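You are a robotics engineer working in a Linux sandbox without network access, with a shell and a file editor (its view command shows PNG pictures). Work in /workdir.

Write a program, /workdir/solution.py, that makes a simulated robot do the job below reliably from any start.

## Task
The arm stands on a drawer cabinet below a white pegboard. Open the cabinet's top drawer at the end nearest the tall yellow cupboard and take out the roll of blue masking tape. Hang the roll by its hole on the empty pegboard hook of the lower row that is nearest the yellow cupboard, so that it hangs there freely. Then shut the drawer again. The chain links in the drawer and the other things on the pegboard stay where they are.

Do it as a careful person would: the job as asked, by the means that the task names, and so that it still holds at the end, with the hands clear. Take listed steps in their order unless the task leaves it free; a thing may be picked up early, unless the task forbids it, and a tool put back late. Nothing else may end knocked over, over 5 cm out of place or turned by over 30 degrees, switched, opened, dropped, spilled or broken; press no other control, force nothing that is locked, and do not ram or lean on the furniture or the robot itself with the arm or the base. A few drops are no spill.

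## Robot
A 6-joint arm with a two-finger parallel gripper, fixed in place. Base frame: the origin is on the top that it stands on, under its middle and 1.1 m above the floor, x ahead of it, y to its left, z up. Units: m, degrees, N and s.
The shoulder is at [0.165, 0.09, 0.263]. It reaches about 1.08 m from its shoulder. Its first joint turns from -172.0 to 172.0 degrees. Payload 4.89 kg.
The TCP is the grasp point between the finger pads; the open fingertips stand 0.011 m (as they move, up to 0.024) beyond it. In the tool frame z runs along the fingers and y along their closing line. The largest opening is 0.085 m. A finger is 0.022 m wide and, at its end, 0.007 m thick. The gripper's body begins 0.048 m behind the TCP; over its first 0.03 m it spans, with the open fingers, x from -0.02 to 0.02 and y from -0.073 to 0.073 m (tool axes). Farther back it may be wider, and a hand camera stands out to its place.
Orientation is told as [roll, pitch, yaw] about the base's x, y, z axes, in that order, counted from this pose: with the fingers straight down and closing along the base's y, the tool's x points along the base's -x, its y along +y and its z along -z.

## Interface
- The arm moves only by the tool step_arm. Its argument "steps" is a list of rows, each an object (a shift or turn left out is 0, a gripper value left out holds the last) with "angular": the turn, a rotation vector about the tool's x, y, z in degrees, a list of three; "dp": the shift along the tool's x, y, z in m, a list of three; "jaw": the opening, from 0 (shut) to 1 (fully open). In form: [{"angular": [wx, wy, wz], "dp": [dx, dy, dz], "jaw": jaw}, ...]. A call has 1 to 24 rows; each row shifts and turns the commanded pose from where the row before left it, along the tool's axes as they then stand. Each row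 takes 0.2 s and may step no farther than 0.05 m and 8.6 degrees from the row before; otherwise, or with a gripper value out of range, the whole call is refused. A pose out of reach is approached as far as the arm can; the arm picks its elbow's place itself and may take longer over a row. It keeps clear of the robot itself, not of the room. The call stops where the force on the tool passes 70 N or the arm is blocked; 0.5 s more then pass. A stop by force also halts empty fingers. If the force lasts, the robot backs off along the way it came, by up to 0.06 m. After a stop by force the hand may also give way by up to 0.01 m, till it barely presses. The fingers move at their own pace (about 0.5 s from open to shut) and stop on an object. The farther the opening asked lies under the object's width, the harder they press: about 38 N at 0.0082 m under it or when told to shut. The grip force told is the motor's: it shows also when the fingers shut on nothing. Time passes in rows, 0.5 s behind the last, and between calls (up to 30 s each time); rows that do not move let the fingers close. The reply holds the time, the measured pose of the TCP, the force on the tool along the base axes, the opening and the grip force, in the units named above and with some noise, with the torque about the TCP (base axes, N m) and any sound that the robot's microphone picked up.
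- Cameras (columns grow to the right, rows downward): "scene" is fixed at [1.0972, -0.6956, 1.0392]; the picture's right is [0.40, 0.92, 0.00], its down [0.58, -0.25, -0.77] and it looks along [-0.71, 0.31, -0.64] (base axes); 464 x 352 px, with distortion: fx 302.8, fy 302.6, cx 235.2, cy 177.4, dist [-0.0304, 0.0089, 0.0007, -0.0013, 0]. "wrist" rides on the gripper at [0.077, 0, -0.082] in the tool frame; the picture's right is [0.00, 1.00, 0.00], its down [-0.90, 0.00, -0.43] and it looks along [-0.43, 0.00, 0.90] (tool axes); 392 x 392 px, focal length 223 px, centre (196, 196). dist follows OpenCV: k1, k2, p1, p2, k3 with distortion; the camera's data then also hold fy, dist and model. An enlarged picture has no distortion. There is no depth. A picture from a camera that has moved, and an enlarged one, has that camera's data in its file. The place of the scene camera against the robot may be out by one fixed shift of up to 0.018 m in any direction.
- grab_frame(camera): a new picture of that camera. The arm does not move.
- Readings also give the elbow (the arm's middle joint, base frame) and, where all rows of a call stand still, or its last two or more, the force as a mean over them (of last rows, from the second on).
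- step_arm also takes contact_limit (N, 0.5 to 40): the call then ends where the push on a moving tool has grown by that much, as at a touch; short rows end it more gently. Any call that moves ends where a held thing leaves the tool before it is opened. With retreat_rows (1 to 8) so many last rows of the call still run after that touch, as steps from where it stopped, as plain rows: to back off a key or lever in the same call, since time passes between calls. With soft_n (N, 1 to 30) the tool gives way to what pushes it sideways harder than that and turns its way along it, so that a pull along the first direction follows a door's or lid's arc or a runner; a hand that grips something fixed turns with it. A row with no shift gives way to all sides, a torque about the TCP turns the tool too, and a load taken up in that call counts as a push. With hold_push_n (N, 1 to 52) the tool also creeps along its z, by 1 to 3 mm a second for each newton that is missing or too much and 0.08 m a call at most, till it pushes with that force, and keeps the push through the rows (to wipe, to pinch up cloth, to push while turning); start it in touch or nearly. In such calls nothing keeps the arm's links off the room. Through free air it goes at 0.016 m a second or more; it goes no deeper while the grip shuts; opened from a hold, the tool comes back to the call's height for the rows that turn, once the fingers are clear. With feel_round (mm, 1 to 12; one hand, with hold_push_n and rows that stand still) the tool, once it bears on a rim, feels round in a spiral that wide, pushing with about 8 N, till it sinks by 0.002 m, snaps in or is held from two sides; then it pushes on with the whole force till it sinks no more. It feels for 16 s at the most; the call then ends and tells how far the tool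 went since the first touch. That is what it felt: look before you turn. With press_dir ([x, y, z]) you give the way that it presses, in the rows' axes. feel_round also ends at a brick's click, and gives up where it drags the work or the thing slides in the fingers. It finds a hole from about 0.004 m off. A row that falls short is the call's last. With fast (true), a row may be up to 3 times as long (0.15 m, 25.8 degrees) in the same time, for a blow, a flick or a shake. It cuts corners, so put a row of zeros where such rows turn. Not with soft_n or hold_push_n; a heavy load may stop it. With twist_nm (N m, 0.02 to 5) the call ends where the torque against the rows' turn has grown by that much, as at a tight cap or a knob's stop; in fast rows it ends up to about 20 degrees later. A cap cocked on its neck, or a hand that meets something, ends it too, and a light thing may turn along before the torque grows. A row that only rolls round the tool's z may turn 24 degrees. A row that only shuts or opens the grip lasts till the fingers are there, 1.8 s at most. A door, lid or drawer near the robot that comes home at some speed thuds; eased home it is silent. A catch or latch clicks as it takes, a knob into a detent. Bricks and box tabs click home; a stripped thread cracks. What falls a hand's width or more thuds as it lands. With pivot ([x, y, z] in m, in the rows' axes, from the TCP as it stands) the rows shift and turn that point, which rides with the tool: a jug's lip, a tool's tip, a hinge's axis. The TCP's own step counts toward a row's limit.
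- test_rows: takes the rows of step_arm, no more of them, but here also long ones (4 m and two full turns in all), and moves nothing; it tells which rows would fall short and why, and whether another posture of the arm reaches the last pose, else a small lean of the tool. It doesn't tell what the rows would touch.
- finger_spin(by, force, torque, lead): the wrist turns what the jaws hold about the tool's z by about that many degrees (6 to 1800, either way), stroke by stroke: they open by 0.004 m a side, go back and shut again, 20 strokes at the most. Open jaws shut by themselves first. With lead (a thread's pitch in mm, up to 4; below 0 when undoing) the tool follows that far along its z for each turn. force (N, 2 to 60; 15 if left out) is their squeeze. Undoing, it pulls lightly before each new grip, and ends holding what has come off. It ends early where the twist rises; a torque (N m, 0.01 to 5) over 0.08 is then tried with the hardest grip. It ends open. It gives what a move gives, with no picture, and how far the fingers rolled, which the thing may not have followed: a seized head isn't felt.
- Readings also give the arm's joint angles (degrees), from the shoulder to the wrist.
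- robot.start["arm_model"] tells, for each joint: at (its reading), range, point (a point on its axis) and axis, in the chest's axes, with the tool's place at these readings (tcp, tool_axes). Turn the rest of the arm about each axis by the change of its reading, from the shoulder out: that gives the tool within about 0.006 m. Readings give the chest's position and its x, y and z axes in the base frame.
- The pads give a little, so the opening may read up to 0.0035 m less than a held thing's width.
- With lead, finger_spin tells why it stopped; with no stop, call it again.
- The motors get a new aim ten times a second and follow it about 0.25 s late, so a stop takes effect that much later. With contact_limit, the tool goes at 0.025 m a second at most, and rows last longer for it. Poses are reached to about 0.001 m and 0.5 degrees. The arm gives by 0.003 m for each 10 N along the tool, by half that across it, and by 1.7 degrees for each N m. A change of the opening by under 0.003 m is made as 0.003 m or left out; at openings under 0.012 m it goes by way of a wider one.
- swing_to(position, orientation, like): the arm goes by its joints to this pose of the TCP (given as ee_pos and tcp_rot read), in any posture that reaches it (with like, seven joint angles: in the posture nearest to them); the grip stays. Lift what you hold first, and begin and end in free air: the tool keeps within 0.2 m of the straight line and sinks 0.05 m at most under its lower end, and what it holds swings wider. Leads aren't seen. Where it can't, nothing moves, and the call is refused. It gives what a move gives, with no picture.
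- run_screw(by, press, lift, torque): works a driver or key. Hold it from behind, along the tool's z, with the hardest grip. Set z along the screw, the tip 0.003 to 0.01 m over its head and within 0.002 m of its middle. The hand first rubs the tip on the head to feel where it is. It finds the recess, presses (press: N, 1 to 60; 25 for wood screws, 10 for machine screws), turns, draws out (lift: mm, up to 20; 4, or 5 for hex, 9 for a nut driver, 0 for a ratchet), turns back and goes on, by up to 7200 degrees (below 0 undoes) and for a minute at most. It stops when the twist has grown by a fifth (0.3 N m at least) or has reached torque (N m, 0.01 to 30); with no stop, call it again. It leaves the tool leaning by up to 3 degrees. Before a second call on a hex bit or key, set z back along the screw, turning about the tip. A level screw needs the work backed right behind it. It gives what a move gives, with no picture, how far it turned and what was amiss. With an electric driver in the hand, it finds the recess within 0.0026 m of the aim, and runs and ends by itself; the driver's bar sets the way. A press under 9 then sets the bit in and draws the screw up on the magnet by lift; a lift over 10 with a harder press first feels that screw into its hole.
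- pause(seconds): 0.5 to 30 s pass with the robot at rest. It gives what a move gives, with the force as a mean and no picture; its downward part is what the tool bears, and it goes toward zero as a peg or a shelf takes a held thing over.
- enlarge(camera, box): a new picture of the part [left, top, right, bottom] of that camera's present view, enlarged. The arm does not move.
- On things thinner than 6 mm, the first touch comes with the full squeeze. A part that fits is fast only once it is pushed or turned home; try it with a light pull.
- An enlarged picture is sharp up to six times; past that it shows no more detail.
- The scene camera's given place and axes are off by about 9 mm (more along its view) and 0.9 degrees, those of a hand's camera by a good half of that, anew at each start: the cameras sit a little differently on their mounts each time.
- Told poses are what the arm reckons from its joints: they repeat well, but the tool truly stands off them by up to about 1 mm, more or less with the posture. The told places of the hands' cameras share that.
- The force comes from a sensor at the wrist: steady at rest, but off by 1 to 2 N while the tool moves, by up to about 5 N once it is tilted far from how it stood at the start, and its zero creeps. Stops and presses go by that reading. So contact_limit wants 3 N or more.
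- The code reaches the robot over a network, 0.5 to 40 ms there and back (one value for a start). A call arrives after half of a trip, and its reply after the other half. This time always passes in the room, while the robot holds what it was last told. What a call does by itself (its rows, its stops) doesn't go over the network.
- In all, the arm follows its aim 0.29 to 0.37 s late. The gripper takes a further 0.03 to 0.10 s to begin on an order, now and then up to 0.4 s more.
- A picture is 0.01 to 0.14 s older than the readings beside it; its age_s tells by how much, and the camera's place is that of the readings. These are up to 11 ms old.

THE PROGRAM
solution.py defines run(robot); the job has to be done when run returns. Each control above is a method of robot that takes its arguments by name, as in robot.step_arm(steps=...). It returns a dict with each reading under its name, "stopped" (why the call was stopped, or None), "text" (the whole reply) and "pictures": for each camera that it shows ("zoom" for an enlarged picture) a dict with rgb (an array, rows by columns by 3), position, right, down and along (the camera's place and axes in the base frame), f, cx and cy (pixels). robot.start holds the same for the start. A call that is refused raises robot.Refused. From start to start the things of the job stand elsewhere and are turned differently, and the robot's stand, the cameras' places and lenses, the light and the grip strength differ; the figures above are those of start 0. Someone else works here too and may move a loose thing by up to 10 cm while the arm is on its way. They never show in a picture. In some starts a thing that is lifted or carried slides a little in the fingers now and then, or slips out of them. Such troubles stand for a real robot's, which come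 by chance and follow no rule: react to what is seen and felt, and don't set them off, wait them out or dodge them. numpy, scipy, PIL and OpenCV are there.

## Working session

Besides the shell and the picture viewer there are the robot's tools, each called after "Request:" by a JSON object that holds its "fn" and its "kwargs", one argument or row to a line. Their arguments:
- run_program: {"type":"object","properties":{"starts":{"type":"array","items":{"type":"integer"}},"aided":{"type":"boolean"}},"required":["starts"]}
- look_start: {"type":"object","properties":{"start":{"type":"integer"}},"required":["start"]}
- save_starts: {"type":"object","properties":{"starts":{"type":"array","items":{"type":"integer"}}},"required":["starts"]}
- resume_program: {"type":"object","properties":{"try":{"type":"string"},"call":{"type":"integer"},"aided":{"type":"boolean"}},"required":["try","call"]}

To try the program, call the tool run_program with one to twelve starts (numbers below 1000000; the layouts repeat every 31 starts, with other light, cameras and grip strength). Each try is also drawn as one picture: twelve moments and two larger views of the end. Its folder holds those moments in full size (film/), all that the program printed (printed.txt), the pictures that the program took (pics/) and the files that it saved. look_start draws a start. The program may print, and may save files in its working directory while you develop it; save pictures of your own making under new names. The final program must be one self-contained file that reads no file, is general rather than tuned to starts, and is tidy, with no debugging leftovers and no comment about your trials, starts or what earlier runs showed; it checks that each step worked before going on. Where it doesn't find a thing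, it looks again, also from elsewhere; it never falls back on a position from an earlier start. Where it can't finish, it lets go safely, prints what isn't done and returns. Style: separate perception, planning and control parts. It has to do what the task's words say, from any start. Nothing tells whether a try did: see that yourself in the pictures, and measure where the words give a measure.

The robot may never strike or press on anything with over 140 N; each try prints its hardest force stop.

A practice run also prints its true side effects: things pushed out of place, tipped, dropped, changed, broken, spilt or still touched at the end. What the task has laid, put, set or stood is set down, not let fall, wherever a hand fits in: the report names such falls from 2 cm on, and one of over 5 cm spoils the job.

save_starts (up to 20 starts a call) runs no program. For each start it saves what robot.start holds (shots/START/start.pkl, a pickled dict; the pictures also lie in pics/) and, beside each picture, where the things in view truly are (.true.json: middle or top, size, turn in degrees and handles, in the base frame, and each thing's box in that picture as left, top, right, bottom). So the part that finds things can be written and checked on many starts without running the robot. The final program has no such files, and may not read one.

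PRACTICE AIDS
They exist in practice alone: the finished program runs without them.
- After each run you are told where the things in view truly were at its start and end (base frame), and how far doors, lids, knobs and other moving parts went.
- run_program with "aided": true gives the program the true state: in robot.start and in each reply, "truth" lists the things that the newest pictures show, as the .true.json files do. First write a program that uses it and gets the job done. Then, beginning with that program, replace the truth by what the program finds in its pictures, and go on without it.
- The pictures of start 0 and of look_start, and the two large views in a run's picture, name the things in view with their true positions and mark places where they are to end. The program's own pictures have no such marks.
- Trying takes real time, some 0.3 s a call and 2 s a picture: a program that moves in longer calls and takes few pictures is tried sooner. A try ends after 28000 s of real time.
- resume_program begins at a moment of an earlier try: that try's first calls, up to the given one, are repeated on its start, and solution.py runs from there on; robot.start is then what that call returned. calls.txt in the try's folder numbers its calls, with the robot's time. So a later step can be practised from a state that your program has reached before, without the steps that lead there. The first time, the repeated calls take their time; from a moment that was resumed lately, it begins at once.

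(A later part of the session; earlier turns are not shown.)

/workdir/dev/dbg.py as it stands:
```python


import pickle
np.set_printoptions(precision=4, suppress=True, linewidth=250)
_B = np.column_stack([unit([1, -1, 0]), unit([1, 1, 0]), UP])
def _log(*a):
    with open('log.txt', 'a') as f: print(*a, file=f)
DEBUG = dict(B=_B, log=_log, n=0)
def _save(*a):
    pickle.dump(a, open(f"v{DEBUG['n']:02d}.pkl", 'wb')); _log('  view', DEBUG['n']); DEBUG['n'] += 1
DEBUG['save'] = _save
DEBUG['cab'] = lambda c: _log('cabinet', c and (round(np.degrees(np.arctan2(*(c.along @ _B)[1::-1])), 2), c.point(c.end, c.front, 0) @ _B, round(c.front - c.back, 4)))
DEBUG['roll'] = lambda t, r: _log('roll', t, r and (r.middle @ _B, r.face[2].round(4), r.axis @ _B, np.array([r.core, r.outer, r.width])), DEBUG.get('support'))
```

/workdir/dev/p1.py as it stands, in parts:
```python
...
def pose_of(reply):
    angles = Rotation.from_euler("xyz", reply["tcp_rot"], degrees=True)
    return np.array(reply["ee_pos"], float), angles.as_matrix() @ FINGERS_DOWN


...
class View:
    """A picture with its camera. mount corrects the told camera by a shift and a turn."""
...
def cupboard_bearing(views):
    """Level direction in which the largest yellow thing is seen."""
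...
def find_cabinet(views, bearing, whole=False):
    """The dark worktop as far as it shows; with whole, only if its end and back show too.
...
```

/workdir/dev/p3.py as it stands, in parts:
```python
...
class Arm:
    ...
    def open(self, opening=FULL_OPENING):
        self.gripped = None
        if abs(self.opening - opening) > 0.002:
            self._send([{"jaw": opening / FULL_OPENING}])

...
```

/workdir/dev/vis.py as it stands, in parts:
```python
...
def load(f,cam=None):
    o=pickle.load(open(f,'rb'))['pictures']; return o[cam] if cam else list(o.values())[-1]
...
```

```bash
cd /workdir && cat dev/p1.py
```

```text
"""Take the blue masking tape out of the drawer, hang it on the pegboard and shut the drawer.

Perception turns pictures of the hand camera into measured things, planning turns these into
poses and joint paths, and control carries them out and checks every step.
Lengths are in metres and poses are (position, rotation matrix) in the base frame.
"""
from collections import namedtuple
from dataclasses import dataclass, replace
from itertools import combinations, product

import cv2
import numpy as np
from scipy.ndimage import gaussian_filter1d
from scipy.optimize import least_squares
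from scipy.spatial.transform import Rotation

UP = np.array([0.0, 0.0, 1.0])
FINGERS_DOWN = np.diag([-1.0, 1.0, -1.0])
FULL_OPENING = 0.085
MAX_ROWS = 24
HOOK_WIRE_RADIUS = 0.003
HOOK_SLOPE = 0.05
HANDLE_RADIUS = 0.006
HANDLE_OPENING = 0.036
ROLL_PLAY = 0.022           # by how much the fingers open wider than the roll's wall
STANDOFF = 0.08             # length of the straight way into and out of a grasp
FREE_STEP = 0.045           # the longest row in free air
EASY_WRIST_FOLD = 135       # degrees of the fifth joint up to which the hand can roll freely
FOOT_RADIUS = 0.2           # the worktop reaches at least this far behind the arm's foot
BOARD_LOAD_DEPTH = 0.10     # room kept free for what hangs on the pegboard
DRAWER_DEPTH = 0.13         # rough depth of a top drawer's floor under the worktop


class Failure(Exception):
    """A step did not work."""


class Slipped(Failure):
    """What the fingers held has left them."""


# ---------------------------------------------------------------------------------------------
# Geometry
# ---------------------------------------------------------------------------------------------

def unit(v):
    v = np.asarray(v, float)
    return v / np.maximum(np.linalg.norm(v, axis=-1, keepdims=True), 1e-12)


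def turn(axis, degrees):
    return Rotation.from_rotvec(unit(axis) * degrees, degrees=True).as_matrix()


def turn_between(a, b):
    """Rotation vector in degrees, along the axes of a, that leads from a to b."""
    return Rotation.from_matrix(a.T @ b).as_rotvec(degrees=True)


def degrees_between(a, b):
    return np.degrees(np.arccos(np.clip(a @ b, -1, 1)))


def pose_of(reply):
    angles = Rotation.from_euler("xyz", reply["tcp_rot"], degrees=True)
    return np.array(reply["ee_pos"], float), angles.as_matrix() @ FINGERS_DOWN


def rows_needed(start, end, step):
    """How many rows of a given step lead from one pose to another; 1 cm counts as 1.8 degrees."""
    angle = np.linalg.norm(turn_between(start[1], end[1]))
    return int(max(np.linalg.norm(end[0] - start[0]), angle / 180) / step) + 1


def frame(z, x):
    """Right-handed axes with the given z, and x as near to the given one as can be."""
    z = unit(z)
    x = unit(x - (x @ z) * z)
    return np.column_stack([x, np.cross(z, x), z])


def spokes(axis, count):
    """Evenly spread directions square to an axis."""
    axes = frame(axis, np.eye(3)[np.argmin(np.abs(axis))])
    angle = np.arange(count) * 2 * np.pi / count
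    return np.outer(np.cos(angle), axes[:, 0]) + np.outer(np.sin(angle), axes[:, 1])


def fingertip_reach(opening):
    """How far the fingertips stand beyond the TCP: they swing on links as they close."""
    return np.sqrt(0.0575 ** 2 - (opening / 2 - 0.0057) ** 2) - 0.0335


@dataclass
class Cabinet:
    """The worktop's edges, in axes along the front (to the cupboard), out of it, and up."""
    along: np.ndarray
    out: np.ndarray
    end: float
    front: float
    back: float

    def point(self, along, out, up):
        return np.stack(np.broadcast_arrays(along, out, up), -1) @ [self.along, self.out, UP]

    def local(self, points):
        return points @ np.column_stack([self.along, self.out, UP])


@dataclass
class Hook:
    """Middle line of a hook, whose prongs run half_gap to either side of it."""
    root: np.ndarray
    bend: np.ndarray
    tip: np.ndarray
    half_gap: float


@dataclass
class Roll:
    """A roll by the middle and outward normal of its near face; by default of the usual size."""
    face: np.ndarray
    axis: np.ndarray
    core: float = 0.0415
    outer: float = 0.056
    width: float = 0.025

    @property
    def hole(self):
        return self.core - 0.0035

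    @property
    def wall(self):
        return self.outer - self.hole

    @property
    def middle(self):
        return self.face - self.axis * self.width / 2

    @property
    def top_of_hole(self):
        return self.middle + self.hole * frame(self.axis, UP)[:, 0]

    def is_like(self, other):
        return (np.linalg.norm(self.middle - other.middle) < 0.003
                and degrees_between(self.axis, other.axis) < 3)

    def placed(self, position, rotation):
        return replace(self, face=position + rotation @ self.face, axis=rotation @ self.axis)

    def seen_from(self, position, rotation):
        return self.placed(-rotation.T @ position, rotation.T)


# ---------------------------------------------------------------------------------------------
# Perception
# ---------------------------------------------------------------------------------------------

def lookup(image, pixels):
    """Interpolated values of a one-channel image; zero outside it."""
    flat = pixels.reshape(-1, 2).astype(np.float32)
    grid = np.pad(flat, ((0, -len(flat) % 1024), (0, 0))).reshape(-1, 1024, 2)
    values = cv2.remap(np.asarray(image, np.float32), grid, None, cv2.INTER_LINEAR)
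    return values.ravel()[:len(flat)].reshape(pixels.shape[:-1])


def disc(size):
    return cv2.getStructuringElement(cv2.MORPH_ELLIPSE, (int(size) | 1, int(size) | 1))


def peak_offset(before, peak, after):
    return 0.5 * (before - after) / np.minimum(before - 2 * peak + after, -1e-9)


def white_balanced(rgb, neutral):
    """A picture without the colour cast that its neutral pixels, such as the hand's, show."""
    samples = rgb[neutral] + 3
    return rgb / np.median(samples / samples.mean(1, keepdims=True), axis=0)


class View:
    """A picture with its camera. mount corrects the told camera by a shift and a turn."""

    def __init__(self, picture, tool, opening, mount=None):
        self.picture, self.tool, self.opening = picture, tool, opening
        self.focal = picture["f"]
        self.centre = np.array([picture["cx"], picture["cy"]]) - 0.5
        self.eye, self.axes = self.camera(np.zeros(6) if mount is None else mount)
        self.free = ~self._hand_mask(0.010 if mount is None else 0.002)
        self.rgb = white_balanced(picture["rgb"].astype(np.float32), ~self.free)
        self.grey = self.rgb.mean(2)
        self.blue = (self.rgb[..., 2] - self.rgb[..., 0]) / (self.rgb.sum(2) + 30)

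    def camera(self, mount):
        told = np.column_stack([self.picture[key] for key in ("right", "down", "along")])
        return (self.picture["position"] + told @ mount[:3],
                told @ Rotation.from_rotvec(mount[3:]).as_matrix())

    def remounted(self, mount):
        return View(self.picture, self.tool, self.opening, mount)

    def project(self, points):
        local = (points - self.eye) @ self.axes
        return self.centre + self.focal * local[..., :2] / np.maximum(local[..., 2:], 1e-3)

    def rays(self, pixels, axes=None):
        local = np.column_stack([(pixels - self.centre) / self.focal, np.ones(len(pixels))])
        return local @ (self.axes if axes is None else axes).T

    def on_worktop(self, pixels, mount=None):
        eye, axes = (self.eye, self.axes) if mount is None else self.camera(mount)
        rays = self.rays(pixels, axes)
        return eye + rays * eye[2] / np.maximum(-rays[:, 2:], 1e-3)

    def sample(self, image, points):
        return lookup(image, self.project(points))

    def sees(self, points):
        return self.sample(self.free, points) > 0.99

    def scale(self, point):
        """Pixels per metre at a point."""
        return self.focal / max((point - self.eye) @ self.axes[:, 2], 0.02)

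    def _hand_mask(self, margin):
        """The pixels that the gripper hides, with those at the picture's border."""
        pad, tip = self.opening / 2, fingertip_reach(self.opening)
        finger = [(0.011, pad, tip), (0.011, pad + 0.008, tip), (0.011, pad + 0.015, tip - 0.02),
                  (0.014, pad, tip - 0.045), (0.014, pad + 0.016, tip - 0.04)]
        links = [(0.02, pad, tip - 0.042), (0.02, pad + 0.014, tip - 0.04),
                 (0.014, pad + 0.031, tip - 0.046), (0.014, 0.07, -0.078), (0.02, 0.007, -0.078)]
        palm = [(0.031, 0, -0.059), (0.031, 0.03, -0.061), (0.038, 0, -0.08), (0.03, 0.04, -0.08)]
        position, rotation = self.tool
        mask = np.zeros(self.picture["rgb"].shape[:2], np.uint8)
        for part, side in product((finger, links, palm), (-1, 1)):
            corners = np.array([(face * x, side * y, z) for x, y, z in part for face in (-1, 1)])
            corners = (corners[:, None] + margin * np.vstack([np.eye(3), -np.eye(3)]))
            pixels = self.project(position + corners.reshape(-1, 3) @ rotation.T)
            cv2.fillConvexPoly(mask, cv2.convexHull(pixels.round().astype(np.int32)), 1)
        mask[:2] = mask[-2:] = mask[:, :2] = mask[:, -2:] = 1
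        return mask > 0


def cupboard_bearing(views):
    """Level direction in which the largest yellow thing is seen."""
    bearing = np.zeros(3)
    for view in views:
        red, green, blue = np.moveaxis(view.rgb, 2, 0)
        yellow = (blue < 0.5 * green) & (green < 1.1 * red) & (green > 0.6 * red) & (red > 60)
        count, labels, stats, _ = cv2.connectedComponentsWithStats(yellow.astype(np.uint8))
        if count > 1 and stats[1:, cv2.CC_STAT_AREA].max() > 300:
            rows, columns = np.nonzero(labels == 1 + stats[1:, cv2.CC_STAT_AREA].argmax())
            bearing += unit(view.rays(np.column_stack([columns, rows]))).sum(0)
    return unit(bearing * (1, 1, 0)) if bearing.any() else None


def dark_outline(view):
    """Points, outward normals and lengths along the outline of dark areas, on the worktop."""
    level = 40 * np.log1p(cv2.GaussianBlur(view.rgb.max(2), (0, 0), 0.7))
    split, _ = cv2.threshold(level[view.free].astype(np.uint8), 0, 1, cv2.THRESH_OTSU)
    dark = cv2.morphologyEx((level < split).astype(np.uint8), cv2.MORPH_OPEN, disc(5))
    pieces = [np.zeros((0, 7))]
    for contour in cv2.findContours(dark, cv2.RETR_LIST, cv2.CHAIN_APPROX_NONE)[0]:
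        pixels = contour[:, 0].astype(float)
        points = view.on_worktop(pixels)
        step = (np.roll(points, -5, 0) - np.roll(points, 5, 0)) / 10
        length = np.linalg.norm(step, axis=1)
        keep = (lookup(view.free, pixels) > 0.99) & (length < 0.015) & (len(pixels) > 200)
        pieces.append(np.column_stack([points, unit(np.cross(step, UP)), length])[keep])
    return np.vstack(pieces)


def straight_edge(outline, normal, band):
    """The part of an outline that forms its longest straight edge facing a given way."""
    outline = outline[(outline[:, 3:6] @ normal > 0.95) & (outline[:, :3] @ normal > 0)]
    if not len(outline):
        return outline
    offset = outline[:, :3] @ normal
    near = np.abs(offset[::4, None] - offset) < band
    return outline[near[np.argmax(near @ outline[:, 6])]]


def find_cabinet(views, bearing, whole=False):
    """The dark worktop as far as it shows; with whole, only if its end and back show too.

    Its front is the long edge nearest to the arm's foot.
    """
    outline = np.vstack([dark_outline(view) for view in views])

    def edges(along):
        return [(normal, straight_edge(outline, normal, 0.006))
                for normal in (along, np.cross(UP, along), np.cross(along, UP))]

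    options = [edges(turn(UP, angle) @ bearing) for angle in range(-45, 45)]
    (along, end), *sides = max(options, key=lambda found: sum(e[:, 6].sum() for _, e in found))
    sides = sorted(((normal, edge[:, :3]) for normal, edge in sides if edge[:, 6].sum() > 0.2),
                   key=lambda side: np.median(side[1] @ side[0]))
    end_shows, back_shows = end[:, 6].sum() > 0.1, len(sides) > 1
    if not sides or (whole and not (end_shows and back_shows)):
        return None
    out, front = sides[0]
    slope = np.polyfit(front @ along, front @ out, 1)[0]
    along, out = unit(along + slope * out), unit(out - slope * along)
    back = np.median(sides[1][1] @ out) if back_shows else -FOOT_RADIUS
    end = np.median(end[:, :3] @ along) if end_shows else 0
    if not whole:
        end = max(end, np.percentile(front @ along, 90), 3 * FOOT_RADIUS)
    front = np.median(front @ out)
    front_is_sure = back_shows or front < 1.4 * FOOT_RADIUS
    return Cabinet(along, out, end, front, back) if front_is_sure else None


def match_worktop(views, cabinet, reach):
    """For each pair of views, the pixels at which both show the same patches of the worktop."""
    cell, half = 0.002, 16
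    along, out = np.meshgrid(np.arange(cabinet.end - 0.6, cabinet.end - 0.02, cell),
                             np.arange(cabinet.back + 0.02, cabinet.front - 0.02, cell))
    grid = cabinet.point(along, out, 0)
    maps = [cv2.GaussianBlur(view.sample(view.grey, grid), (0, 0), 1) for view in views]
    seen = [view.sees(grid) for view in views]
    wide = half + reach
    places = list(product(*(range(wide, size - wide, half) for size in grid.shape[:2])))
    matches = []
    for a, b in combinations(range(len(views)), 2):
        pairs = []
        for row, column in places:
            patch = np.s_[row - half:row + half + 1, column - half:column + half + 1]
            window = np.s_[row - wide:row + wide + 1, column - wide:column + wide + 1]
            if not (seen[a][patch].all() and seen[b][window].all()):
                continue
            fit = cv2.matchTemplate(maps[b][window], maps[a][patch], cv2.TM_CCOEFF_NORMED)
            _, best, _, (x, y) = cv2.minMaxLoc(fit)
            if best > 0.7 and 0 < x < 2 * reach and 0 < y < 2 * reach:
                shift = cabinet.point(x - reach + peak_offset(*fit[y, x - 1:x + 2]),
                                      y - reach + peak_offset(*fit[y - 1:y + 2, x]), 0)
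                pairs.append((grid[row, column], grid[row, column] + cell * shift))
        if pairs:
            first, second = np.swapaxes(pairs, 0, 1)
            matches.append((views[a], views[a].project(first), views[b], views[b].project(second)))
    return matches


def calibrate_mount(views, cabinet):
    """The correction of the hand camera that makes all views of the mottled worktop agree."""
    spread = np.array([0.005, 0.005, 0.008, 0.009, 0.009, 0.009])

    def misfit(mount, matches):
        gaps = [a.on_worktop(in_a, mount) - b.on_worktop(in_b, mount)
                for a, in_a, b, in_b in matches]
        return np.concatenate([np.vstack(gaps)[:, :2].ravel() / 0.001, mount / spread])

    mount = np.zeros(6)
    for reach in (15, 5):
        matches = match_worktop(views, cabinet, reach)
        if sum(len(match[1]) for match in matches) < 60:
            return None
        fit = least_squares(misfit, mount, loss="cauchy", f_scale=reach / 5, x_scale=spread,
                            args=(matches,))
        mount = fit.x
        views = [view.remounted(mount) for view in views]
    return mount if np.median(np.abs(fit.fun)) < 1.0 else None


def board_grid(cabinet, out, cell):
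    along, up = np.meshgrid(np.arange(cabinet.end - 0.6, cabinet.end + 0.15, cell),
                            np.arange(0.2, 1.0, cell))
    return cabinet.point(along, out, up)


def find_board(views, cabinet):
    """How far out the pegboard's face lies: there its holes coincide in two views."""
    def agreement(out):
        grid = board_grid(cabinet, out, 0.003)
        both = cv2.erode((views[0].sees(grid) & views[1].sees(grid)).astype(np.uint8), disc(9)) > 0
        a, b = (cv2.morphologyEx(view.sample(view.grey, grid), cv2.MORPH_BLACKHAT, disc(7))[both]
                for view in views)
        return np.corrcoef(a, b)[0, 1] if both.sum() > 1000 else 0.0

    offsets = cabinet.back + np.arange(-0.04, 0.07, 0.002)
    scores = np.array([agreement(out) for out in offsets])
    best = 1 + scores[1:-1].argmax()
    if scores[best] < 0.4:
        return None
    return offsets[best] + 0.002 * peak_offset(*scores[best - 1:best + 2])


def shade(grey, size):
    """By what part each pixel is darker than the bare board around it."""
    small = cv2.resize(grey, None, fx=0.25, fy=0.25, interpolation=cv2.INTER_NEAREST)
    small = cv2.morphologyEx(cv2.medianBlur(small, 5), cv2.MORPH_CLOSE, disc(size / 4))
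    board = cv2.resize(cv2.GaussianBlur(small, (0, 0), 2), grey.shape[::-1])
    return 1 - grey / np.maximum(board, 1)


def at_border(labels):
    """The pixels of all regions that reach the picture's border."""
    return np.isin(labels, np.r_[labels[0], labels[-1], labels[:, 0], labels[:, -1]])


def find_empty_hook(views, cabinet):
    """Foot of the empty hook in the lower row that is nearest the cupboard.

    An empty hook is a small thing on its own, with the board's holes all round it.
    """
    cell = 0.0015
    grid = board_grid(cabinet, cabinet.back, cell)
    small_in_all = np.ones(grid.shape[:2], bool)
    holes = []
    for view in views:
        dark = (shade(view.sample(view.grey, grid), 0.13 / cell) > 0.17) | ~view.sees(grid)
        _, labels, stats, middles = cv2.connectedComponentsWithStats(dark.astype(np.uint8))
        area = stats[:, cv2.CC_STAT_AREA] * cell ** 2
        span = stats[:, [cv2.CC_STAT_WIDTH, cv2.CC_STAT_HEIGHT]].max(1) * cell
        small_in_all &= ((span > 0.025) & (span < 0.16) & (area > 3e-4) & (area < 3e-3))[labels]
        holes.extend(middles[(span < 0.02) & (area > 1e-5)])
    feet = cv2.morphologyEx(small_in_all.astype(np.uint8), cv2.MORPH_CLOSE, disc(0.012 / cell))
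    _, _, stats, middles = cv2.connectedComponentsWithStats(feet)
    found = []
    for area, middle in zip(stats[1:, cv2.CC_STAT_AREA] * cell ** 2, middles[1:]):
        around = (np.reshape(holes, (-1, 2)) - middle) * cell
        around = around[np.linalg.norm(around, axis=1) < 0.06]
        quarters = np.bincount(2 * (around[:, 0] > 0) + (around[:, 1] > 0), minlength=4)
        if area > 1.5e-4 and quarters.min() >= len(views):
            found.append(grid[round(middle[1]), round(middle[0])])
    if not found:
        return None
    lowest = min(foot[2] for foot in found)
    return max((foot for foot in found if foot[2] < lowest + 0.06), key=lambda f: f @ cabinet.along)


def fit_hook(views, cabinet, foot):
    """Fit a plate with two bent prongs to the hook's outline in enlarged views."""
    marks = []
    for view in views:
        scale = view.scale(foot)
        contrast = np.abs(shade(cv2.GaussianBlur(view.grey, (0, 0), 1), 0.07 * scale))
        _, labels, stats, _ = cv2.connectedComponentsWithStats((contrast > 0.09).astype(np.uint8))
        hole = (stats[:, cv2.CC_STAT_AREA] < (0.012 * scale) ** 2)[labels]
        plate = view.project(foot + 0.008 * spokes(cabinet.out, 12)).round().astype(int)
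        columns, rows = np.clip(plate, 0, len(labels) - 1).T
        other = (labels > 0) & ~np.isin(labels, labels[rows, columns]) & at_border(labels)
        marks.append(np.where(hole | other, 0, np.clip((contrast - 0.09) / 0.05, -1, 1)))

    def shape(p):
        side, height, half_gap, length, tip_out, tip_up = p[:6]
        root = foot + cabinet.point(side, 0, height)
        bend = root + cabinet.point(0, length, HOOK_SLOPE * length)
        return Hook(root, bend, bend + cabinet.point(0, tip_out, tip_up), abs(half_gap))

    def outline(p, view):
        """1 where the view shows the plate and 2 where it shows a prong."""
        hook = shape(p)
        mask = np.zeros(view.grey.shape, np.uint8)
        plate = foot + cabinet.point(p[0] + p[6] * np.array([-1, 1, 1, -1]), 0.002, p[[7, 7, 8, 8]])
        cv2.fillConvexPoly(mask, (16 * view.project(plate)).astype(np.int32), 1, shift=4)
        for side in (-1, 1):
            wire = np.array([hook.root, hook.bend, hook.tip]) + side * hook.half_gap * cabinet.along
            cv2.polylines(mask, [(16 * view.project(wire)).astype(np.int32)], False, 2,
                          round(1.8 * HOOK_WIRE_RADIUS * view.scale(hook.bend)), shift=4)
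        return mask

    def score(p):
        return sum(mark[outline(p, view) > 0].sum() for view, mark in zip(views, marks))

    guesses = [np.array([0, height, half_gap, length, 0.01, 0.018, 0.015, -0.012, 0.012])
               for height in np.arange(-0.02, 0.016, 0.004) for half_gap in (0, 0.008, 0.012, 0.016)
               for length in np.arange(0.03, 0.11, 0.006)]
    best = max(guesses, key=score)
    single = np.eye(len(best))
    moves = np.vstack([single, single[1] - single[5], single[3] - single[4]])
    for size in (0.002, 0.002, 0.002, 0.001, 0.001, 0.001, 0.0005, 0.0005, 0.0005):
        for move in moves:
            best = max((best + k * size * move for k in (0, -1, 1, -2, 2)), key=score)
    drawn, marked = np.array([outline(best, view) for view in views]), np.array(marks) > 0
    prongs_shown, marks_explained = marked[drawn == 2].mean(), (drawn[marked] > 0).mean()
    plausible = prongs_shown > 0.7 and marks_explained > 0.6 and best[3] > 0.03
    DEBUG.update(overlap=[marked[drawn == 2].mean(), (drawn[marked] > 0).mean()], best=best, marks=marks, outl=[outline(best, v) for v in views])  # DEV
    return shape(best) if plausible else None


def find_handle(views, cabinet, outs, ups):
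    """Middle of the grey bar on the blue front of the top drawer at the cupboard's end."""
    alongs = np.arange(cabinet.end - 0.55, cabinet.end, 0.003)
    greys = []
    for view in views:
        painted = view.free & (view.blue > 0.12)
        if painted.sum() < 500:
            return None
        not_blue = np.clip(1.3 - 1.4 * view.blue / np.median(view.blue[painted]), 0, 1)
        greys.append(not_blue * (view.blue > -0.12) * view.free)

    def evidence(out, up):
        """Along each line: how grey it is in all views, and how much like a bar it looks."""
        line = cabinet.point(alongs, out[:, None], up[:, None])
        on, ridge = [], []
        for view, grey in zip(views, greys):
            across = HANDLE_RADIUS * unit(np.cross(line[:, :1] - view.eye, cabinet.along))
            inside = [view.sample(grey, line + k * across) for k in (-0.6, 0, 0.6)]
            beside = [view.sample(grey, line + k * across) for k in (-1.4, 1.4)]
            on.append(inside[1])
            ridge.append(np.mean(inside, 0) - np.mean(beside, 0))
        return np.min(on, 0), np.clip(np.min(ridge, 0) + np.mean(ridge, 0), 0, None) * np.min(on, 0)

    for _ in range(2):
        out, up = (values.ravel() for values in np.meshgrid(outs, ups))
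        on, ridge = evidence(out, up)
        best = ridge.sum(1).argmax()
        outs, ups = (value[best] + np.arange(-0.004, 0.004, 0.0004) for value in (out, up))
    changes = np.diff(np.r_[0, gaussian_filter1d(on[best], 1.5) > 0.5, 0])
    runs = np.flatnonzero(changes).reshape(-1, 2)
    if not len(runs):
        return None
    first, last = max(runs, key=lambda run: run[1] - run[0])
    DEBUG.update(hl=alongs[last - 1] - alongs[first], hr=ridge[best, first:last].mean())  # DEV
    if not 0.08 < alongs[last - 1] - alongs[first] < 0.35 or ridge[best, first:last].mean() < 0.6:
        return None
    return cabinet.point(alongs[first:last].mean(), out[best], up[best])


def roll_rims(roll, directions, view):
    """Points on the line between core and tape, and on the roll's outline as a view sees it."""
    radial = unit(directions - np.outer(directions @ roll.axis, roll.axis))
    rim = roll.face + roll.outer * radial
    wall_shows = ((view.eye - rim) * radial).sum(1) > 0
    points = np.vstack([roll.face + roll.core * radial,
                        rim - np.outer(wall_shows, roll.axis) * roll.width])
    return points, np.vstack([radial, radial])


Edges = namedtuple("Edges", "pixels normals found in_sight")


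def roll_edges(roll, directions, view, reach):
    """Where the blue begins and ends in a view, within a reach of the roll's rims."""
    points, radial = roll_rims(roll, directions, view)
    pixels = view.project(points)
    tangent = unit(view.project(points + 1e-4 * np.cross(roll.axis, radial)) - pixels)
    normal = tangent[:, ::-1] * (1, -1)
    normal *= np.sign(((view.project(points + 1e-4 * radial) - pixels) * normal).sum(1))[:, None]
    normal[len(directions):] *= -1
    count = int(2 * max(4, reach * view.scale(roll.face)))
    steps = np.arange(-count, count + 1) / 2
    profile = lookup(view.blue, pixels[:, None] + steps[:, None] * normal[:, None])
    rise = gaussian_filter1d(profile, 2, axis=1, order=1, mode="nearest")
    rows, best = np.arange(len(points)), 1 + rise[:, 1:-1].argmax(1)
    nudge = np.clip(peak_offset(*(rise[rows, best + k] for k in (-1, 0, 1))), -1, 1)
    edge = pixels + (steps[best] + nudge / 2)[:, None] * normal
    tape, beside = lookup(view.blue, edge + 2.5 * normal), lookup(view.blue, edge - 2 * normal)
    in_sight = view.sees(points)
    found = in_sight & (lookup(view.free, edge) > 0.99) & (tape > 0.1) & (tape - beside > 0.07)
    return Edges(edge, normal, found, in_sight)


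def fit_roll(views, roll, sizes=False):
    """Fit a roll to the views from a rough pose; with sizes, its radii as well."""
    directions, tilts = spokes(roll.axis, 90), spokes(roll.axis, 4)[:2]

    def shape(p):
        core, outer = p[5:] if sizes else (0, 0)
        return Roll(roll.face + p[:3], unit(roll.axis + 20 * p[3:5] @ tilts),
                    roll.core + core, roll.outer + outer)

    def gaps(p, view, edges):
        pixels = view.project(roll_rims(shape(p), directions, view)[0])
        return ((pixels - edges.pixels) * edges.normals).sum(1)

    def misfit(p, edges):
        misses = [gaps(p, view, e)[e.found] for view, e in zip(views, edges)]
        return np.concatenate(misses + [p / 0.02])

    p = np.zeros(7 if sizes else 5)
    for reach in (0.012, 0.012, 0.008, 0.005, 0.003):
        edges = [roll_edges(shape(p), directions, view, reach) for view in views]
        p = least_squares(misfit, p, loss="cauchy", f_scale=reach / 0.004, x_scale=0.002,
                          max_nfev=30, args=(edges,)).x
    DEBUG['support'] = []  # DEV
    for view, e in zip(views, edges):
        tolerance = max(1.2, 0.001 * view.scale(shape(p).face))
        fitting = (e.found & (np.abs(gaps(p, view, e)) < tolerance)).reshape(2, -1).sum(1)
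        in_sight = e.in_sight.reshape(2, -1).sum(1)
        DEBUG['support'].append((fitting.tolist(), in_sight.tolist()))  # DEV
        if fitting[0] < max(26, 0.6 * in_sight[0]) or fitting[1] < 0.4 * in_sight[1]:
            return None
    return shape(p)


def find_roll(view, roll, middles, axes):
    """Search a view for the roll, over the given places of its middle and ways of its axis."""
    blue = cv2.GaussianBlur((view.blue > 0.14).astype(np.float32) * view.free, (0, 0), 1)
    guesses = []
    for axis in axes:
        radial = spokes(axis, 16)
        faces = middles + axis * roll.width / 2
        tape, hole, beyond = (view.sample(blue, faces[:, None] + radius * radial) for radius in (
            (roll.core + roll.outer) / 2, roll.hole - 0.005, roll.outer + 0.012))
        score = (tape * (1 - hole) * (1 - beyond / 2)).mean(1) * ((view.eye - faces) @ axis > 0)
        guesses.append((score.max(), replace(roll, face=faces[score.argmax()], axis=axis)))
    for score, guess in sorted(guesses, key=lambda guess: -guess[0])[:6]:
        found = fit_roll([view], guess) if score > 0.25 else None
        if found:
            return found
    return None


def leaning(axis, angles):
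    """An axis, and that axis leaning all round by each of the angles."""
    return [axis] + [turn(spoke, angle) @ axis for angle in angles for spoke in spokes(axis, 12)]


def find_roll_near(view, expected, spread, leans):
    """The roll where it is expected, or else up to spread from there and leaning."""
    nearby = np.mgrid[-spread:spread:0.004, -spread:spread:0.004].reshape(2, -1).T
    middles = expected.middle + nearby @ spokes(expected.axis, 4)[:2]
    return (fit_roll([view], expected)
            or find_roll(view, expected, middles, leaning(expected.axis, leans)))


def clutter_map(view):
    """For each pixel, whether it shows some other thing rather than a bare floor or the roll."""
    level = cv2.GaussianBlur(np.log(view.grey + 25), (0, 0), 1)
    sharp = np.hypot(*np.gradient(level)) > 0.06
    roll = cv2.dilate((view.blue > 0.14).astype(np.uint8), disc(7)) > 0
    outlines = (sharp & ~roll & view.free).astype(np.uint8)
    return cv2.morphologyEx(outlines, cv2.MORPH_CLOSE, disc(11)).astype(np.float32)
```

```bash
cd /workdir && cat runs/017_start1013/calls.txt runs/017_start1013/printed.txt; cat tmp/t2.py; cat tmp/h2.py; cat dev/build.py; ls runs/017_start1013/pics; python3 - <<'E'
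import pickle
d=pickle.load(open('shots/1013/start.pkl','rb'))
print(d['arm_model'])
E
```

```text
1 0.0 s grab_frame
2 0.9 s step_arm
3 0.9 s test_rows
4 2.4 s step_arm
Not done: find the cabinet and the hook, open the drawer, hang the roll on the hook, shut the drawer (the arm fell short of its goal).
The hand could not get clear (the arm was stopped: stopped in row 5: the arm was blocked (forearm on something outside); the commanded pose is now the measured one).
exec(open('tmp/h2.py').read())
import os
for s in sorted(int(x) for x in os.listdir('shots')):
    o=pickle.load(open(f'shots/{s}/start.pkl','rb')); T=cab(s)
    v=View(o['pictures']['wrist'],pose_of(o),o['grip_width']); b=cupboard_bearing([v]); c=None if b is None else find_cabinet([v],b)
    e=None if c is None else np.array([np.degrees(np.arctan2(c.along@n,c.along@u)),c.out@n-1,c.point(c.end,c.front,0)@u-T.end,c.point(c.end,c.front,0)@n-T.front,c.back-T.back]).round(3)
    if e is None or (np.abs(e)>(1,.1,.03,.02,.25)).any() or abs(b@n)>.5: print(s,(pose_of(o)[0]@B).round(2),None if b is None else round(np.degrees(np.arctan2(b@n,b@u))),e)
import json,time,glob,sys
exec(open('/workdir/dev/p1.py').read()+open('/workdir/dev/p2.py').read()+open('/workdir/dev/p3.py').read()+open('/workdir/dev/dbg.py').read())
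u,n=_B.T[:2]; B=_B
def V(run,k,mount='own'):
    a=pickle.load(open(f'{run}/v{k:02d}.pkl','rb')); return View(*a[:3],a[3] if isinstance(mount,str) else mount)
def tile(ims,cols,out='/workdir/tmp/m.png',s=1):
    ims=[np.clip(i if i.ndim==3 else np.dstack([i]*3),0,255).astype(np.uint8) for i in ims]
    while len(ims)%cols: ims.append(ims[0]*0)
    cv2.imwrite(out,cv2.resize(np.vstack([np.hstack(ims[i:i+cols]) for i in range(0,len(ims),cols)])[...,::-1],None,fx=s,fy=s,interpolation=cv2.INTER_AREA))
def drawroll(v,r):
    im=v.rgb.copy(); im[~v.free]=im[~v.free]*0.7+(60,0,0)
    if r:
        for p in v.project(roll_rims(r,spokes(r.axis,60),v)[0]): cv2.circle(im,tuple(int(round(x)) for x in p),1,(0,255,0),-1)
    return im
HL=[(0.610,0.1945),(0.660,0.144),(0.660,0.1945)]
def cab(s):
    h=HL[s%3]; return Cabinet(u,n,h[0]+.263,h[1]-.038,h[1]-.5705)
DEBUG['log']=print
import sys
s=''.join(open(f'/workdir/dev/p{i}.py').read() for i in (1,2,3))
if 'final' in sys.argv: s=''.join(l for l in s.splitlines(True) if '# DEV' not in l)
else: s+=open('/workdir/dev/dbg.py').read()
for a in sys.argv[1:]:
    if a.endswith('.py'): s+=open(a).read()
open('/workdir/solution.py','w').write(s)
000_scene.json
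000_scene.png
000_wrist.json
000_wrist.png
001_wrist.json
001_wrist.png
{'at': [-101.51, 5.6, 0.0, 45.06, 50.82, 90.03, -101.53], 'range': [[-170.0, 170.0], [-95.0, 112.0], [0.0, 0.0], [2.0, 164.0], [-66.0, 273.0], [-170.0, 170.0], [-175.0, 175.0]], 'point': [[0.06, 0.0, 0.0], [0.1952, -0.0275, 0.0], [0.1952, -0.0275, 0.0], [0.0586, -0.042, 0.423], [-0.0019, -0.3391, 0.6715], [0.1225, -0.3645, 0.6715], [0.1025, -0.4627, 0.5718]], 'axis': [[0.0, 0.0, 1.0], [0.9799, -0.1996, 0.0], [0.0, 0.0, 0.0], [0.9799, -0.1996, 0.0], [-0.9799, 0.1996, 0.0], [0.1996, 0.9799, -0.0027], [-0.001, -0.0025, -1.0]], 'slides': [False, False, False, False, False, False, False], 'tcp': [0.1023, -0.4631, 0.4297], 'tool_axes': [[-1.0, -0.0003, 0.001], [-0.0003, 1.0, -0.0025], [-0.001, -0.0025, -1.0]]}
```

View /workdir/shots/1013/pics/000_wrist.png

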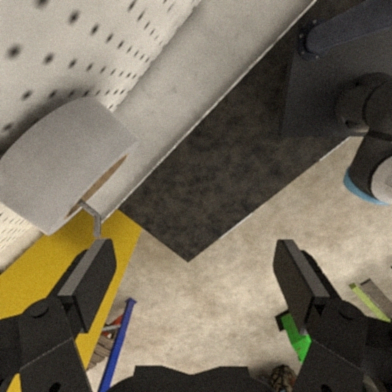

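```bash
cd /workdir && cat > tmp/t7.py <<'E'
exec(open('tmp/h2.py').read())
import os
from PIL import Image
for s in sorted(int(x) for x in os.listdir('shots')):
    o=pickle.load(open(f'shots/{s}/start.pkl','rb'))
    v=View(o['pictures']['wrist'],pose_of(o),o['grip_width']); b=cupboard_bearing([v]); c=None if b is None else find_cabinet([v],b)
    print(s,(pose_of(o)[0]@B).round(2),None if c is None else (round(np.degrees(np.arctan2(c.along@n,c.along@u)),1),round(c.out@n,2),round(c.end,3),round(c.front,3),round(c.back,3)))
o=pickle.load(open(f'shots/1013/start.pkl','rb'))
p=dict(o['pictures']['wrist']); p['rgb']=np.array(Image.open('runs/017_start1013/pics/001_wrist.png').convert('RGB'))
v=View(p,pose_of(o),o['grip_width']); b=cupboard_bearing([v]); print(find_cabinet([v],b))
E
python3 tmp/t7.py; python3 dev/build.py
```

```text
0 [0.36 0.15 0.73] (np.float64(0.1), np.float64(1.0), np.float64(0.873), np.float64(0.155), -0.2)
1 [0.39 0.04 0.69] (np.float64(-0.5), np.float64(1.0), np.float64(0.919), np.float64(0.106), np.float64(-0.445))
2 [ 0.42 -0.22  0.69] (np.float64(0.3), np.float64(1.0), np.float64(0.925), np.float64(0.16), np.float64(-0.282))
3 [0.31 0.23 0.69] (np.float64(-0.6), np.float64(1.0), np.float64(0.878), np.float64(0.165), -0.2)
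4 [0.28 0.27 0.69] (np.float64(-0.1), np.float64(1.0), np.float64(0.92), np.float64(0.115), -0.2)
5 [0.34 0.19 0.69] (np.float64(-0.3), np.float64(1.0), np.float64(0.932), np.float64(0.156), -0.2)
6 [0.32 0.22 0.69] (np.float64(-0.2), np.float64(1.0), np.float64(0.856), np.float64(0.172), -0.2)
7 [0.38 0.06 0.71] (np.float64(-0.2), np.float64(1.0), np.float64(0.917), np.float64(0.108), np.float64(-0.444))
8 [0.38 0.06 0.73] (np.float64(0.1), np.float64(1.0), np.float64(0.916), np.float64(0.153), np.float64(-0.4))
9 [0.29 0.39 0.53] (np.float64(0.1), np.float64(1.0), np.float64(0.762), np.float64(0.172), -0.2)
10 [ 0.38 -0.06  0.75] (np.float64(-0.2), np.float64(1.0), np.float64(0.905), np.float64(0.102), np.float64(-0.446))
11 [0.47 0.01 0.69] (np.float64(0.1), np.float64(1.0), np.float64(0.931), np.float64(0.157), np.float64(-0.396))
12 [0.35 0.16 0.73] (np.float64(0.3), np.float64(1.0), np.float64(0.86), np.float64(0.154), -0.2)
13 [0.31 0.23 0.72] (np.float64(-0.5), np.float64(1.0), np.float64(0.903), np.float64(0.116), -0.2)
14 [0.38 0.1  0.72] (np.float64(-0.7), np.float64(1.0), np.float64(0.913), np.float64(0.161), np.float64(-0.387))
15 [0.4  0.18 0.69] (np.float64(-0.2), np.float64(1.0), np.float64(0.883), np.float64(0.167), -0.2)
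16 [0.34 0.19 0.69] (np.float64(-0.1), np.float64(1.0), np.float64(0.916), np.float64(0.099), -0.2)
17 [0.38 0.08 0.69] (np.float64(0.1), np.float64(1.0), np.float64(0.92), np.float64(0.157), np.float64(-0.398))
18 [0.26 0.29 0.72] (np.float64(-0.2), np.float64(1.0), np.float64(0.85), np.float64(0.16), -0.2)
19 [ 0.45 -0.34  0.69] (np.float64(0.0), np.float64(1.0), np.float64(0.926), np.float64(0.106), np.float64(-0.24))
20 [0.37 0.11 0.69] (np.float64(-0.0), np.float64(1.0), np.float64(0.91), np.float64(0.163), np.float64(-0.387))
21 [0.25 0.3  0.69] (np.float64(-0.5), np.float64(1.0), np.float64(0.878), np.float64(0.167), -0.2)
22 [ 0.38 -0.05  0.69] (np.float64(0.3), np.float64(1.0), np.float64(0.903), np.float64(0.111), np.float64(-0.428))
23 [0.26 0.29 0.69] (np.float64(-0.2), np.float64(1.0), np.float64(0.919), np.float64(0.155), -0.2)
24 [0.37 0.1  0.73] (np.float64(0.7), np.float64(1.0), np.float64(0.872), np.float64(0.156), np.float64(-0.403))
25 [ 0.45 -0.15  0.69] (np.float64(-0.6), np.float64(1.0), np.float64(0.936), np.float64(0.117), np.float64(-0.434))
26 [ 0.41 -0.24  0.69] (np.float64(-0.2), np.float64(1.0), np.float64(0.909), np.float64(0.157), np.float64(-0.254))
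27 [0.29 0.25 0.73] (np.float64(-0.0), np.float64(1.0), np.float64(0.928), np.float64(0.114), -0.2)
28 [0.3  0.32 0.69] (np.float64(0.2), np.float64(1.0), np.float64(0.917), np.float64(0.161), -0.2)
29 [0.39 0.05 0.72] (np.float64(-0.1), np.float64(1.0), np.float64(0.915), np.float64(0.158), np.float64(-0.397))
30 [0.24 0.31 0.69] (np.float64(-0.3), np.float64(1.0), np.float64(0.907), np.float64(0.165), -0.2)
31 [0.39 0.02 0.71] (np.float64(0.4), np.float64(1.0), np.float64(0.873), np.float64(0.163), np.float64(-0.385))
32 [0.27 0.28 0.69] (np.float64(0.1), np.float64(1.0), np.float64(0.916), np.float64(0.114), -0.2)
33 [ 0.41 -0.23  0.69] (np.float64(0.4), np.float64(1.0), np.float64(0.937), np.float64(0.167), np.float64(-0.26))
34 [0.34 0.18 0.74] (np.float64(-0.1), np.float64(1.0), np.float64(0.885), np.float64(0.158), -0.2)
35 [ 0.45 -0.14  0.69] (np.float64(0.3), np.float64(1.0), np.float64(0.92), np.float64(0.103), np.float64(-0.446))
36 [ 0.46 -0.15  0.69] (np.float64(-0.1), np.float64(1.0), np.float64(0.932), np.float64(0.156), np.float64(-0.371))
37 [0.24 0.3  0.69] (np.float64(-0.1), np.float64(1.0), np.float64(0.865), np.float64(0.167), -0.2)
38 [0.31 0.36 0.53] (np.float64(-0.2), np.float64(1.0), np.float64(0.807), np.float64(0.117), -0.2)
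39 [0.31 0.24 0.69] (np.float64(0.0), np.float64(1.0), np.float64(0.914), np.float64(0.156), -0.2)
1013 [ 0.4  -0.26  0.69] (np.float64(-0.2), np.float64(1.0), np.float64(0.865), np.float64(0.156), np.float64(-0.23))
1014 [0.34 0.18 0.69] (np.float64(-0.2), np.float64(1.0), np.float64(0.932), np.float64(0.115), -0.2)
1015 [0.39 0.05 0.72] (np.float64(-0.0), np.float64(1.0), np.float64(0.912), np.float64(0.152), np.float64(-0.396))
1016 [ 0.38 -0.07  0.69] (np.float64(0.0), np.float64(1.0), np.float64(0.878), np.float64(0.158), np.float64(-0.4))
1017 [ 0.44 -0.18  0.71] (np.float64(-0.4), np.float64(1.0), np.float64(0.91), np.float64(0.119), np.float64(-0.422))
1018 [0.33 0.21 0.73] (np.float64(-0.1), np.float64(1.0), np.float64(0.93), np.float64(0.151), -0.2)
1019 [0.32 0.23 0.72] (np.float64(-0.0), np.float64(1.0), np.float64(0.935), np.float64(0.104), -0.2)
1020 [ 0.43 -0.21  0.69] (np.float64(0.1), np.float64(1.0), np.float64(0.93), np.float64(0.156), np.float64(-0.284))
1021 [0.23 0.31 0.69] (np.float64(-0.2), np.float64(1.0), np.float64(0.923), np.float64(0.165), -0.2)
1022 [0.3  0.24 0.69] (np.float64(-0.3), np.float64(1.0), np.float64(0.923), np.float64(0.163), -0.2)
1023 [ 0.39 -0.01  0.73] (np.float64(-0.3), np.float64(1.0), np.float64(0.865), np.float64(0.151), np.float64(-0.398))
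1024 [0.31 0.36 0.53] (np.float64(-0.6), np.float64(1.0), np.float64(0.802), np.float64(0.117), -0.2)
1025 [0.38 0.1  0.69] (np.float64(-0.0), np.float64(1.0), np.float64(0.912), np.float64(0.15), np.float64(-0.402))
1026 [0.29 0.26 0.69] (np.float64(0.3), np.float64(1.0), np.float64(0.87), np.float64(0.163), -0.2)
1027 [ 0.44 -0.17  0.69] (np.float64(-0.3), np.float64(1.0), np.float64(0.927), np.float64(0.115), np.float64(-0.434))
1028 [ 0.38 -0.08  0.69] (np.float64(0.4), np.float64(1.0), np.float64(0.917), np.float64(0.157), np.float64(-0.397))
1029 [0.28 0.27 0.69] (np.float64(-0.1), np.float64(1.0), np.float64(0.874), np.float64(0.16), -0.2)
1030 [0.31 0.23 0.69] (np.float64(-0.3), np.float64(1.0), np.float64(0.916), np.float64(0.107), -0.2)
1031 [ 0.48 -0.29  0.69] (np.float64(-1.1), np.float64(1.0), np.float64(0.923), np.float64(0.159), np.float64(-0.191))
1032 [ 0.39 -0.03  0.73] (np.float64(-0.5), np.float64(1.0), np.float64(0.871), np.float64(0.161), np.float64(-0.391))
Cabinet(along=array([ 0.7037, -0.7105,  0.    ]), out=array([0.7105, 0.7037, 0.    ]), end=np.float64(0.8647843445036921), front=np.float64(0.1565913503807998), back=np.float64(-0.2301378340914855))
```

Request:
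{"fn": "run_program", "kwargs": {
  "starts": [1013],
  "aided": true
}}

```text
start 1013: the program ran to its end; ended at 2 s after 4 calls; force stops 0; side effects: none; picture: runs/019_start1013/film.png
truly, at the start (base frame, m): sixth left heavy drawer middle [0.436, -0.426, -0.099], slid to 0.0 (shut 0.0, open 0.35); bottom left tool board hook top [0.266, -0.75, 0.622], turned 135.0 degrees; duct tape middle [0.087, -0.57, 0.585], turned -56.0 degrees; adjustable spanner middle [0.126, -0.637, 0.727], turned 50.0 degrees; pipe wrench middle [-0.136, -0.36, 0.665], turned 64.0 degrees; duct tape middle [-0.254, -0.229, 0.788], turned -56.0 degrees; duct tape middle [-0.254, -0.229, 0.586], turned -56.0 degrees
truly, at the end (base frame, m): sixth left heavy drawer middle [0.436, -0.426, -0.099], slid to 0.0 (shut 0.0, open 0.35); bottom left tool board hook top [0.266, -0.75, 0.622], turned 135.0 degrees; duct tape middle [0.087, -0.57, 0.585], turned -56.0 degrees; adjustable spanner middle [0.126, -0.637, 0.727], turned 50.0 degrees; pipe wrench middle [-0.136, -0.36, 0.665], turned 64.0 degrees
truly, parts that move: sixth left heavy drawer slides from 0 (shut) to 350 (open) mm: 0 at the start, 0 to 0 on the way, 0 at the end
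Not done: find the cabinet and the hook, open the drawer, hang the roll on the hook, shut the drawer (the arm fell short of its goal).
The hand could not get clear (the arm was stopped: stopped in row 5: the arm was blocked; the commanded pose is now the measured one).
```

```bash
cd /workdir && cat runs/019_start1013/log.txt; ls runs/019_start1013/film; cat dev/dbg.py
```

```text
  view 0
cabinet (np.float64(-0.26), array([0.8656, 0.1527, 0.    ]), np.float64(0.3868))
  call 0.9 12 {} [ 0.4    -0.2426  0.6925] F [-0.1  0.6 -0.1] w 0.0853 0.1 None ["out of reach, approached as far as the arm can: row 1 (row 1: the arm would meet the robot's body; short by 0.012 m and 0.0 degrees)"]
  call 2.3 16 {} [ 0.4659 -0.2172  0.6345] F [-0.6 -0.1 -0.6] w 0.0853 0.1 stopped in row 5: the arm was blocked; the commanded pose is now the measured one []
00_0s.png
01_0s.png
02_0s.png
03_0s.png
04_0s.png
05_0s.png
06_2s.png
07_2s.png
08_2s.png
09_2s.png
10_2s.png
11_2s.png


import pickle
np.set_printoptions(precision=4, suppress=True, linewidth=250)
_B = np.column_stack([unit([1, -1, 0]), unit([1, 1, 0]), UP])
def _log(*a):
    with open('log.txt', 'a') as f: print(*a, file=f)
DEBUG = dict(B=_B, log=_log, n=0)
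def _save(*a):
    pickle.dump(a, open(f"v{DEBUG['n']:02d}.pkl", 'wb')); _log('  view', DEBUG['n']); DEBUG['n'] += 1
DEBUG['save'] = _save
DEBUG['cab'] = lambda c: _log('cabinet', c and (round(np.degrees(np.arctan2(*(c.along @ _B)[1::-1])), 2), c.point(c.end, c.front, 0) @ _B, round(c.front - c.back, 4)))
DEBUG['roll'] = lambda t, r: _log('roll', t, r and (r.middle @ _B, r.face[2].round(4), r.axis @ _B, np.array([r.core, r.outer, r.width])), DEBUG.get('support'))
```

View /workdir/runs/019_start1013/film.png

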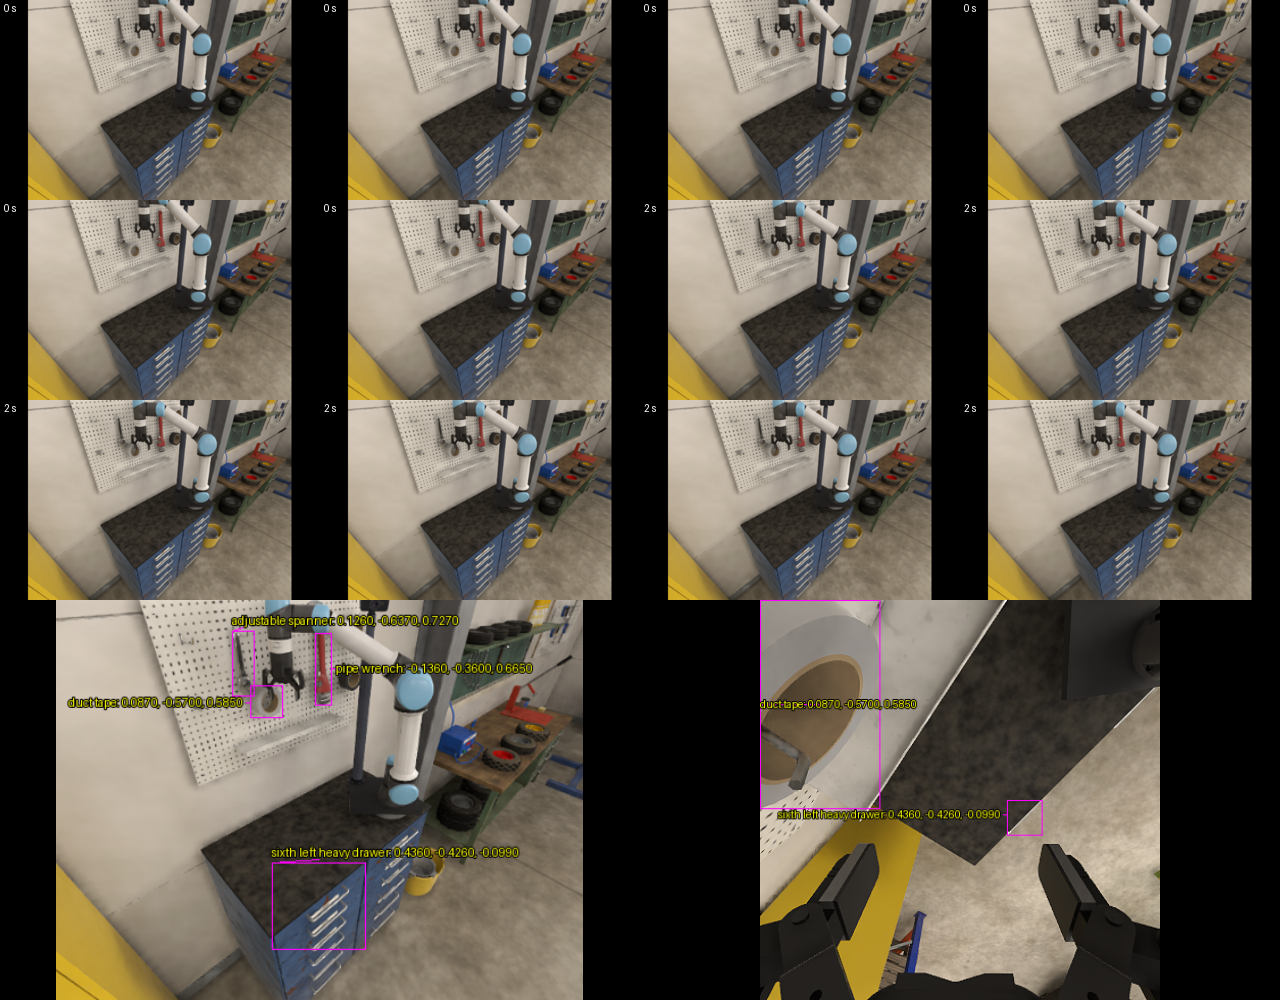

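```bash
cd /workdir && python3 -c "
import cv2,numpy as np
a=[cv2.imread(f'shots/{s}/pics/000_scene.png') for s in (1013,19,1031,26)]
cv2.imwrite('tmp/m.png',cv2.resize(np.vstack([np.hstack(a[:2]),np.hstack(a[2:])]),None,fx=1.7,fy=1.7,interpolation=cv2.INTER_CUBIC))
print(cv2.imread('runs/019_start1013/film/11_2s.png').shape)
"; for s in 2 19 26 33; do for d in runs/*_start$s; do echo $d; grep -m2 call $d/log.txt; done; done
```

```text
(400, 640, 3)
runs/005_start2
runs/006_start2
runs/007_start2
runs/008_start2
runs/012_start2
  call 2.9 11 {} [0.4178 0.0424 0.6911] F [-0.3 -0.6  0.2] w 0.0851 0.0 None []
  call 6.0 12 {} [0.6738 0.1722 0.3887] F [ 0.3 -0.7 -1.8] w 0.0851 0.1 None []
runs/014_start2
  call 3.0 11 {} [0.4175 0.0424 0.6911] F [-0.1 -0.8  0. ] w 0.0851 0.0 None []
  call 6.1 12 {} [0.6737 0.1719 0.3882] F [ 0.4 -0.6 -1.6] w 0.0851 0.1 None []
runs/015_start2
  call 3.0 11 {} [0.4176 0.0423 0.6911] F [-0.2 -0.6  0.1] w 0.0851 0.0 None []
  call 6.1 12 {} [0.6743 0.1724 0.3888] F [ 1.  -0.7 -1.4] w 0.0851 0.1 None []
runs/008_start19
runs/*_start26
runs/*_start33grep: runs/005_start2/log.txt: No such file or directory
grep: runs/006_start2/log.txt: No such file or directory
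grep: runs/007_start2/log.txt: No such file or directory
grep: runs/008_start2/log.txt: No such file or directory
grep: runs/008_start19/log.txt: No such file or directory
grep: runs/*_start26/log.txt: No such file or directory
grep: runs/*_start33/log.txt: No such file or directory
```

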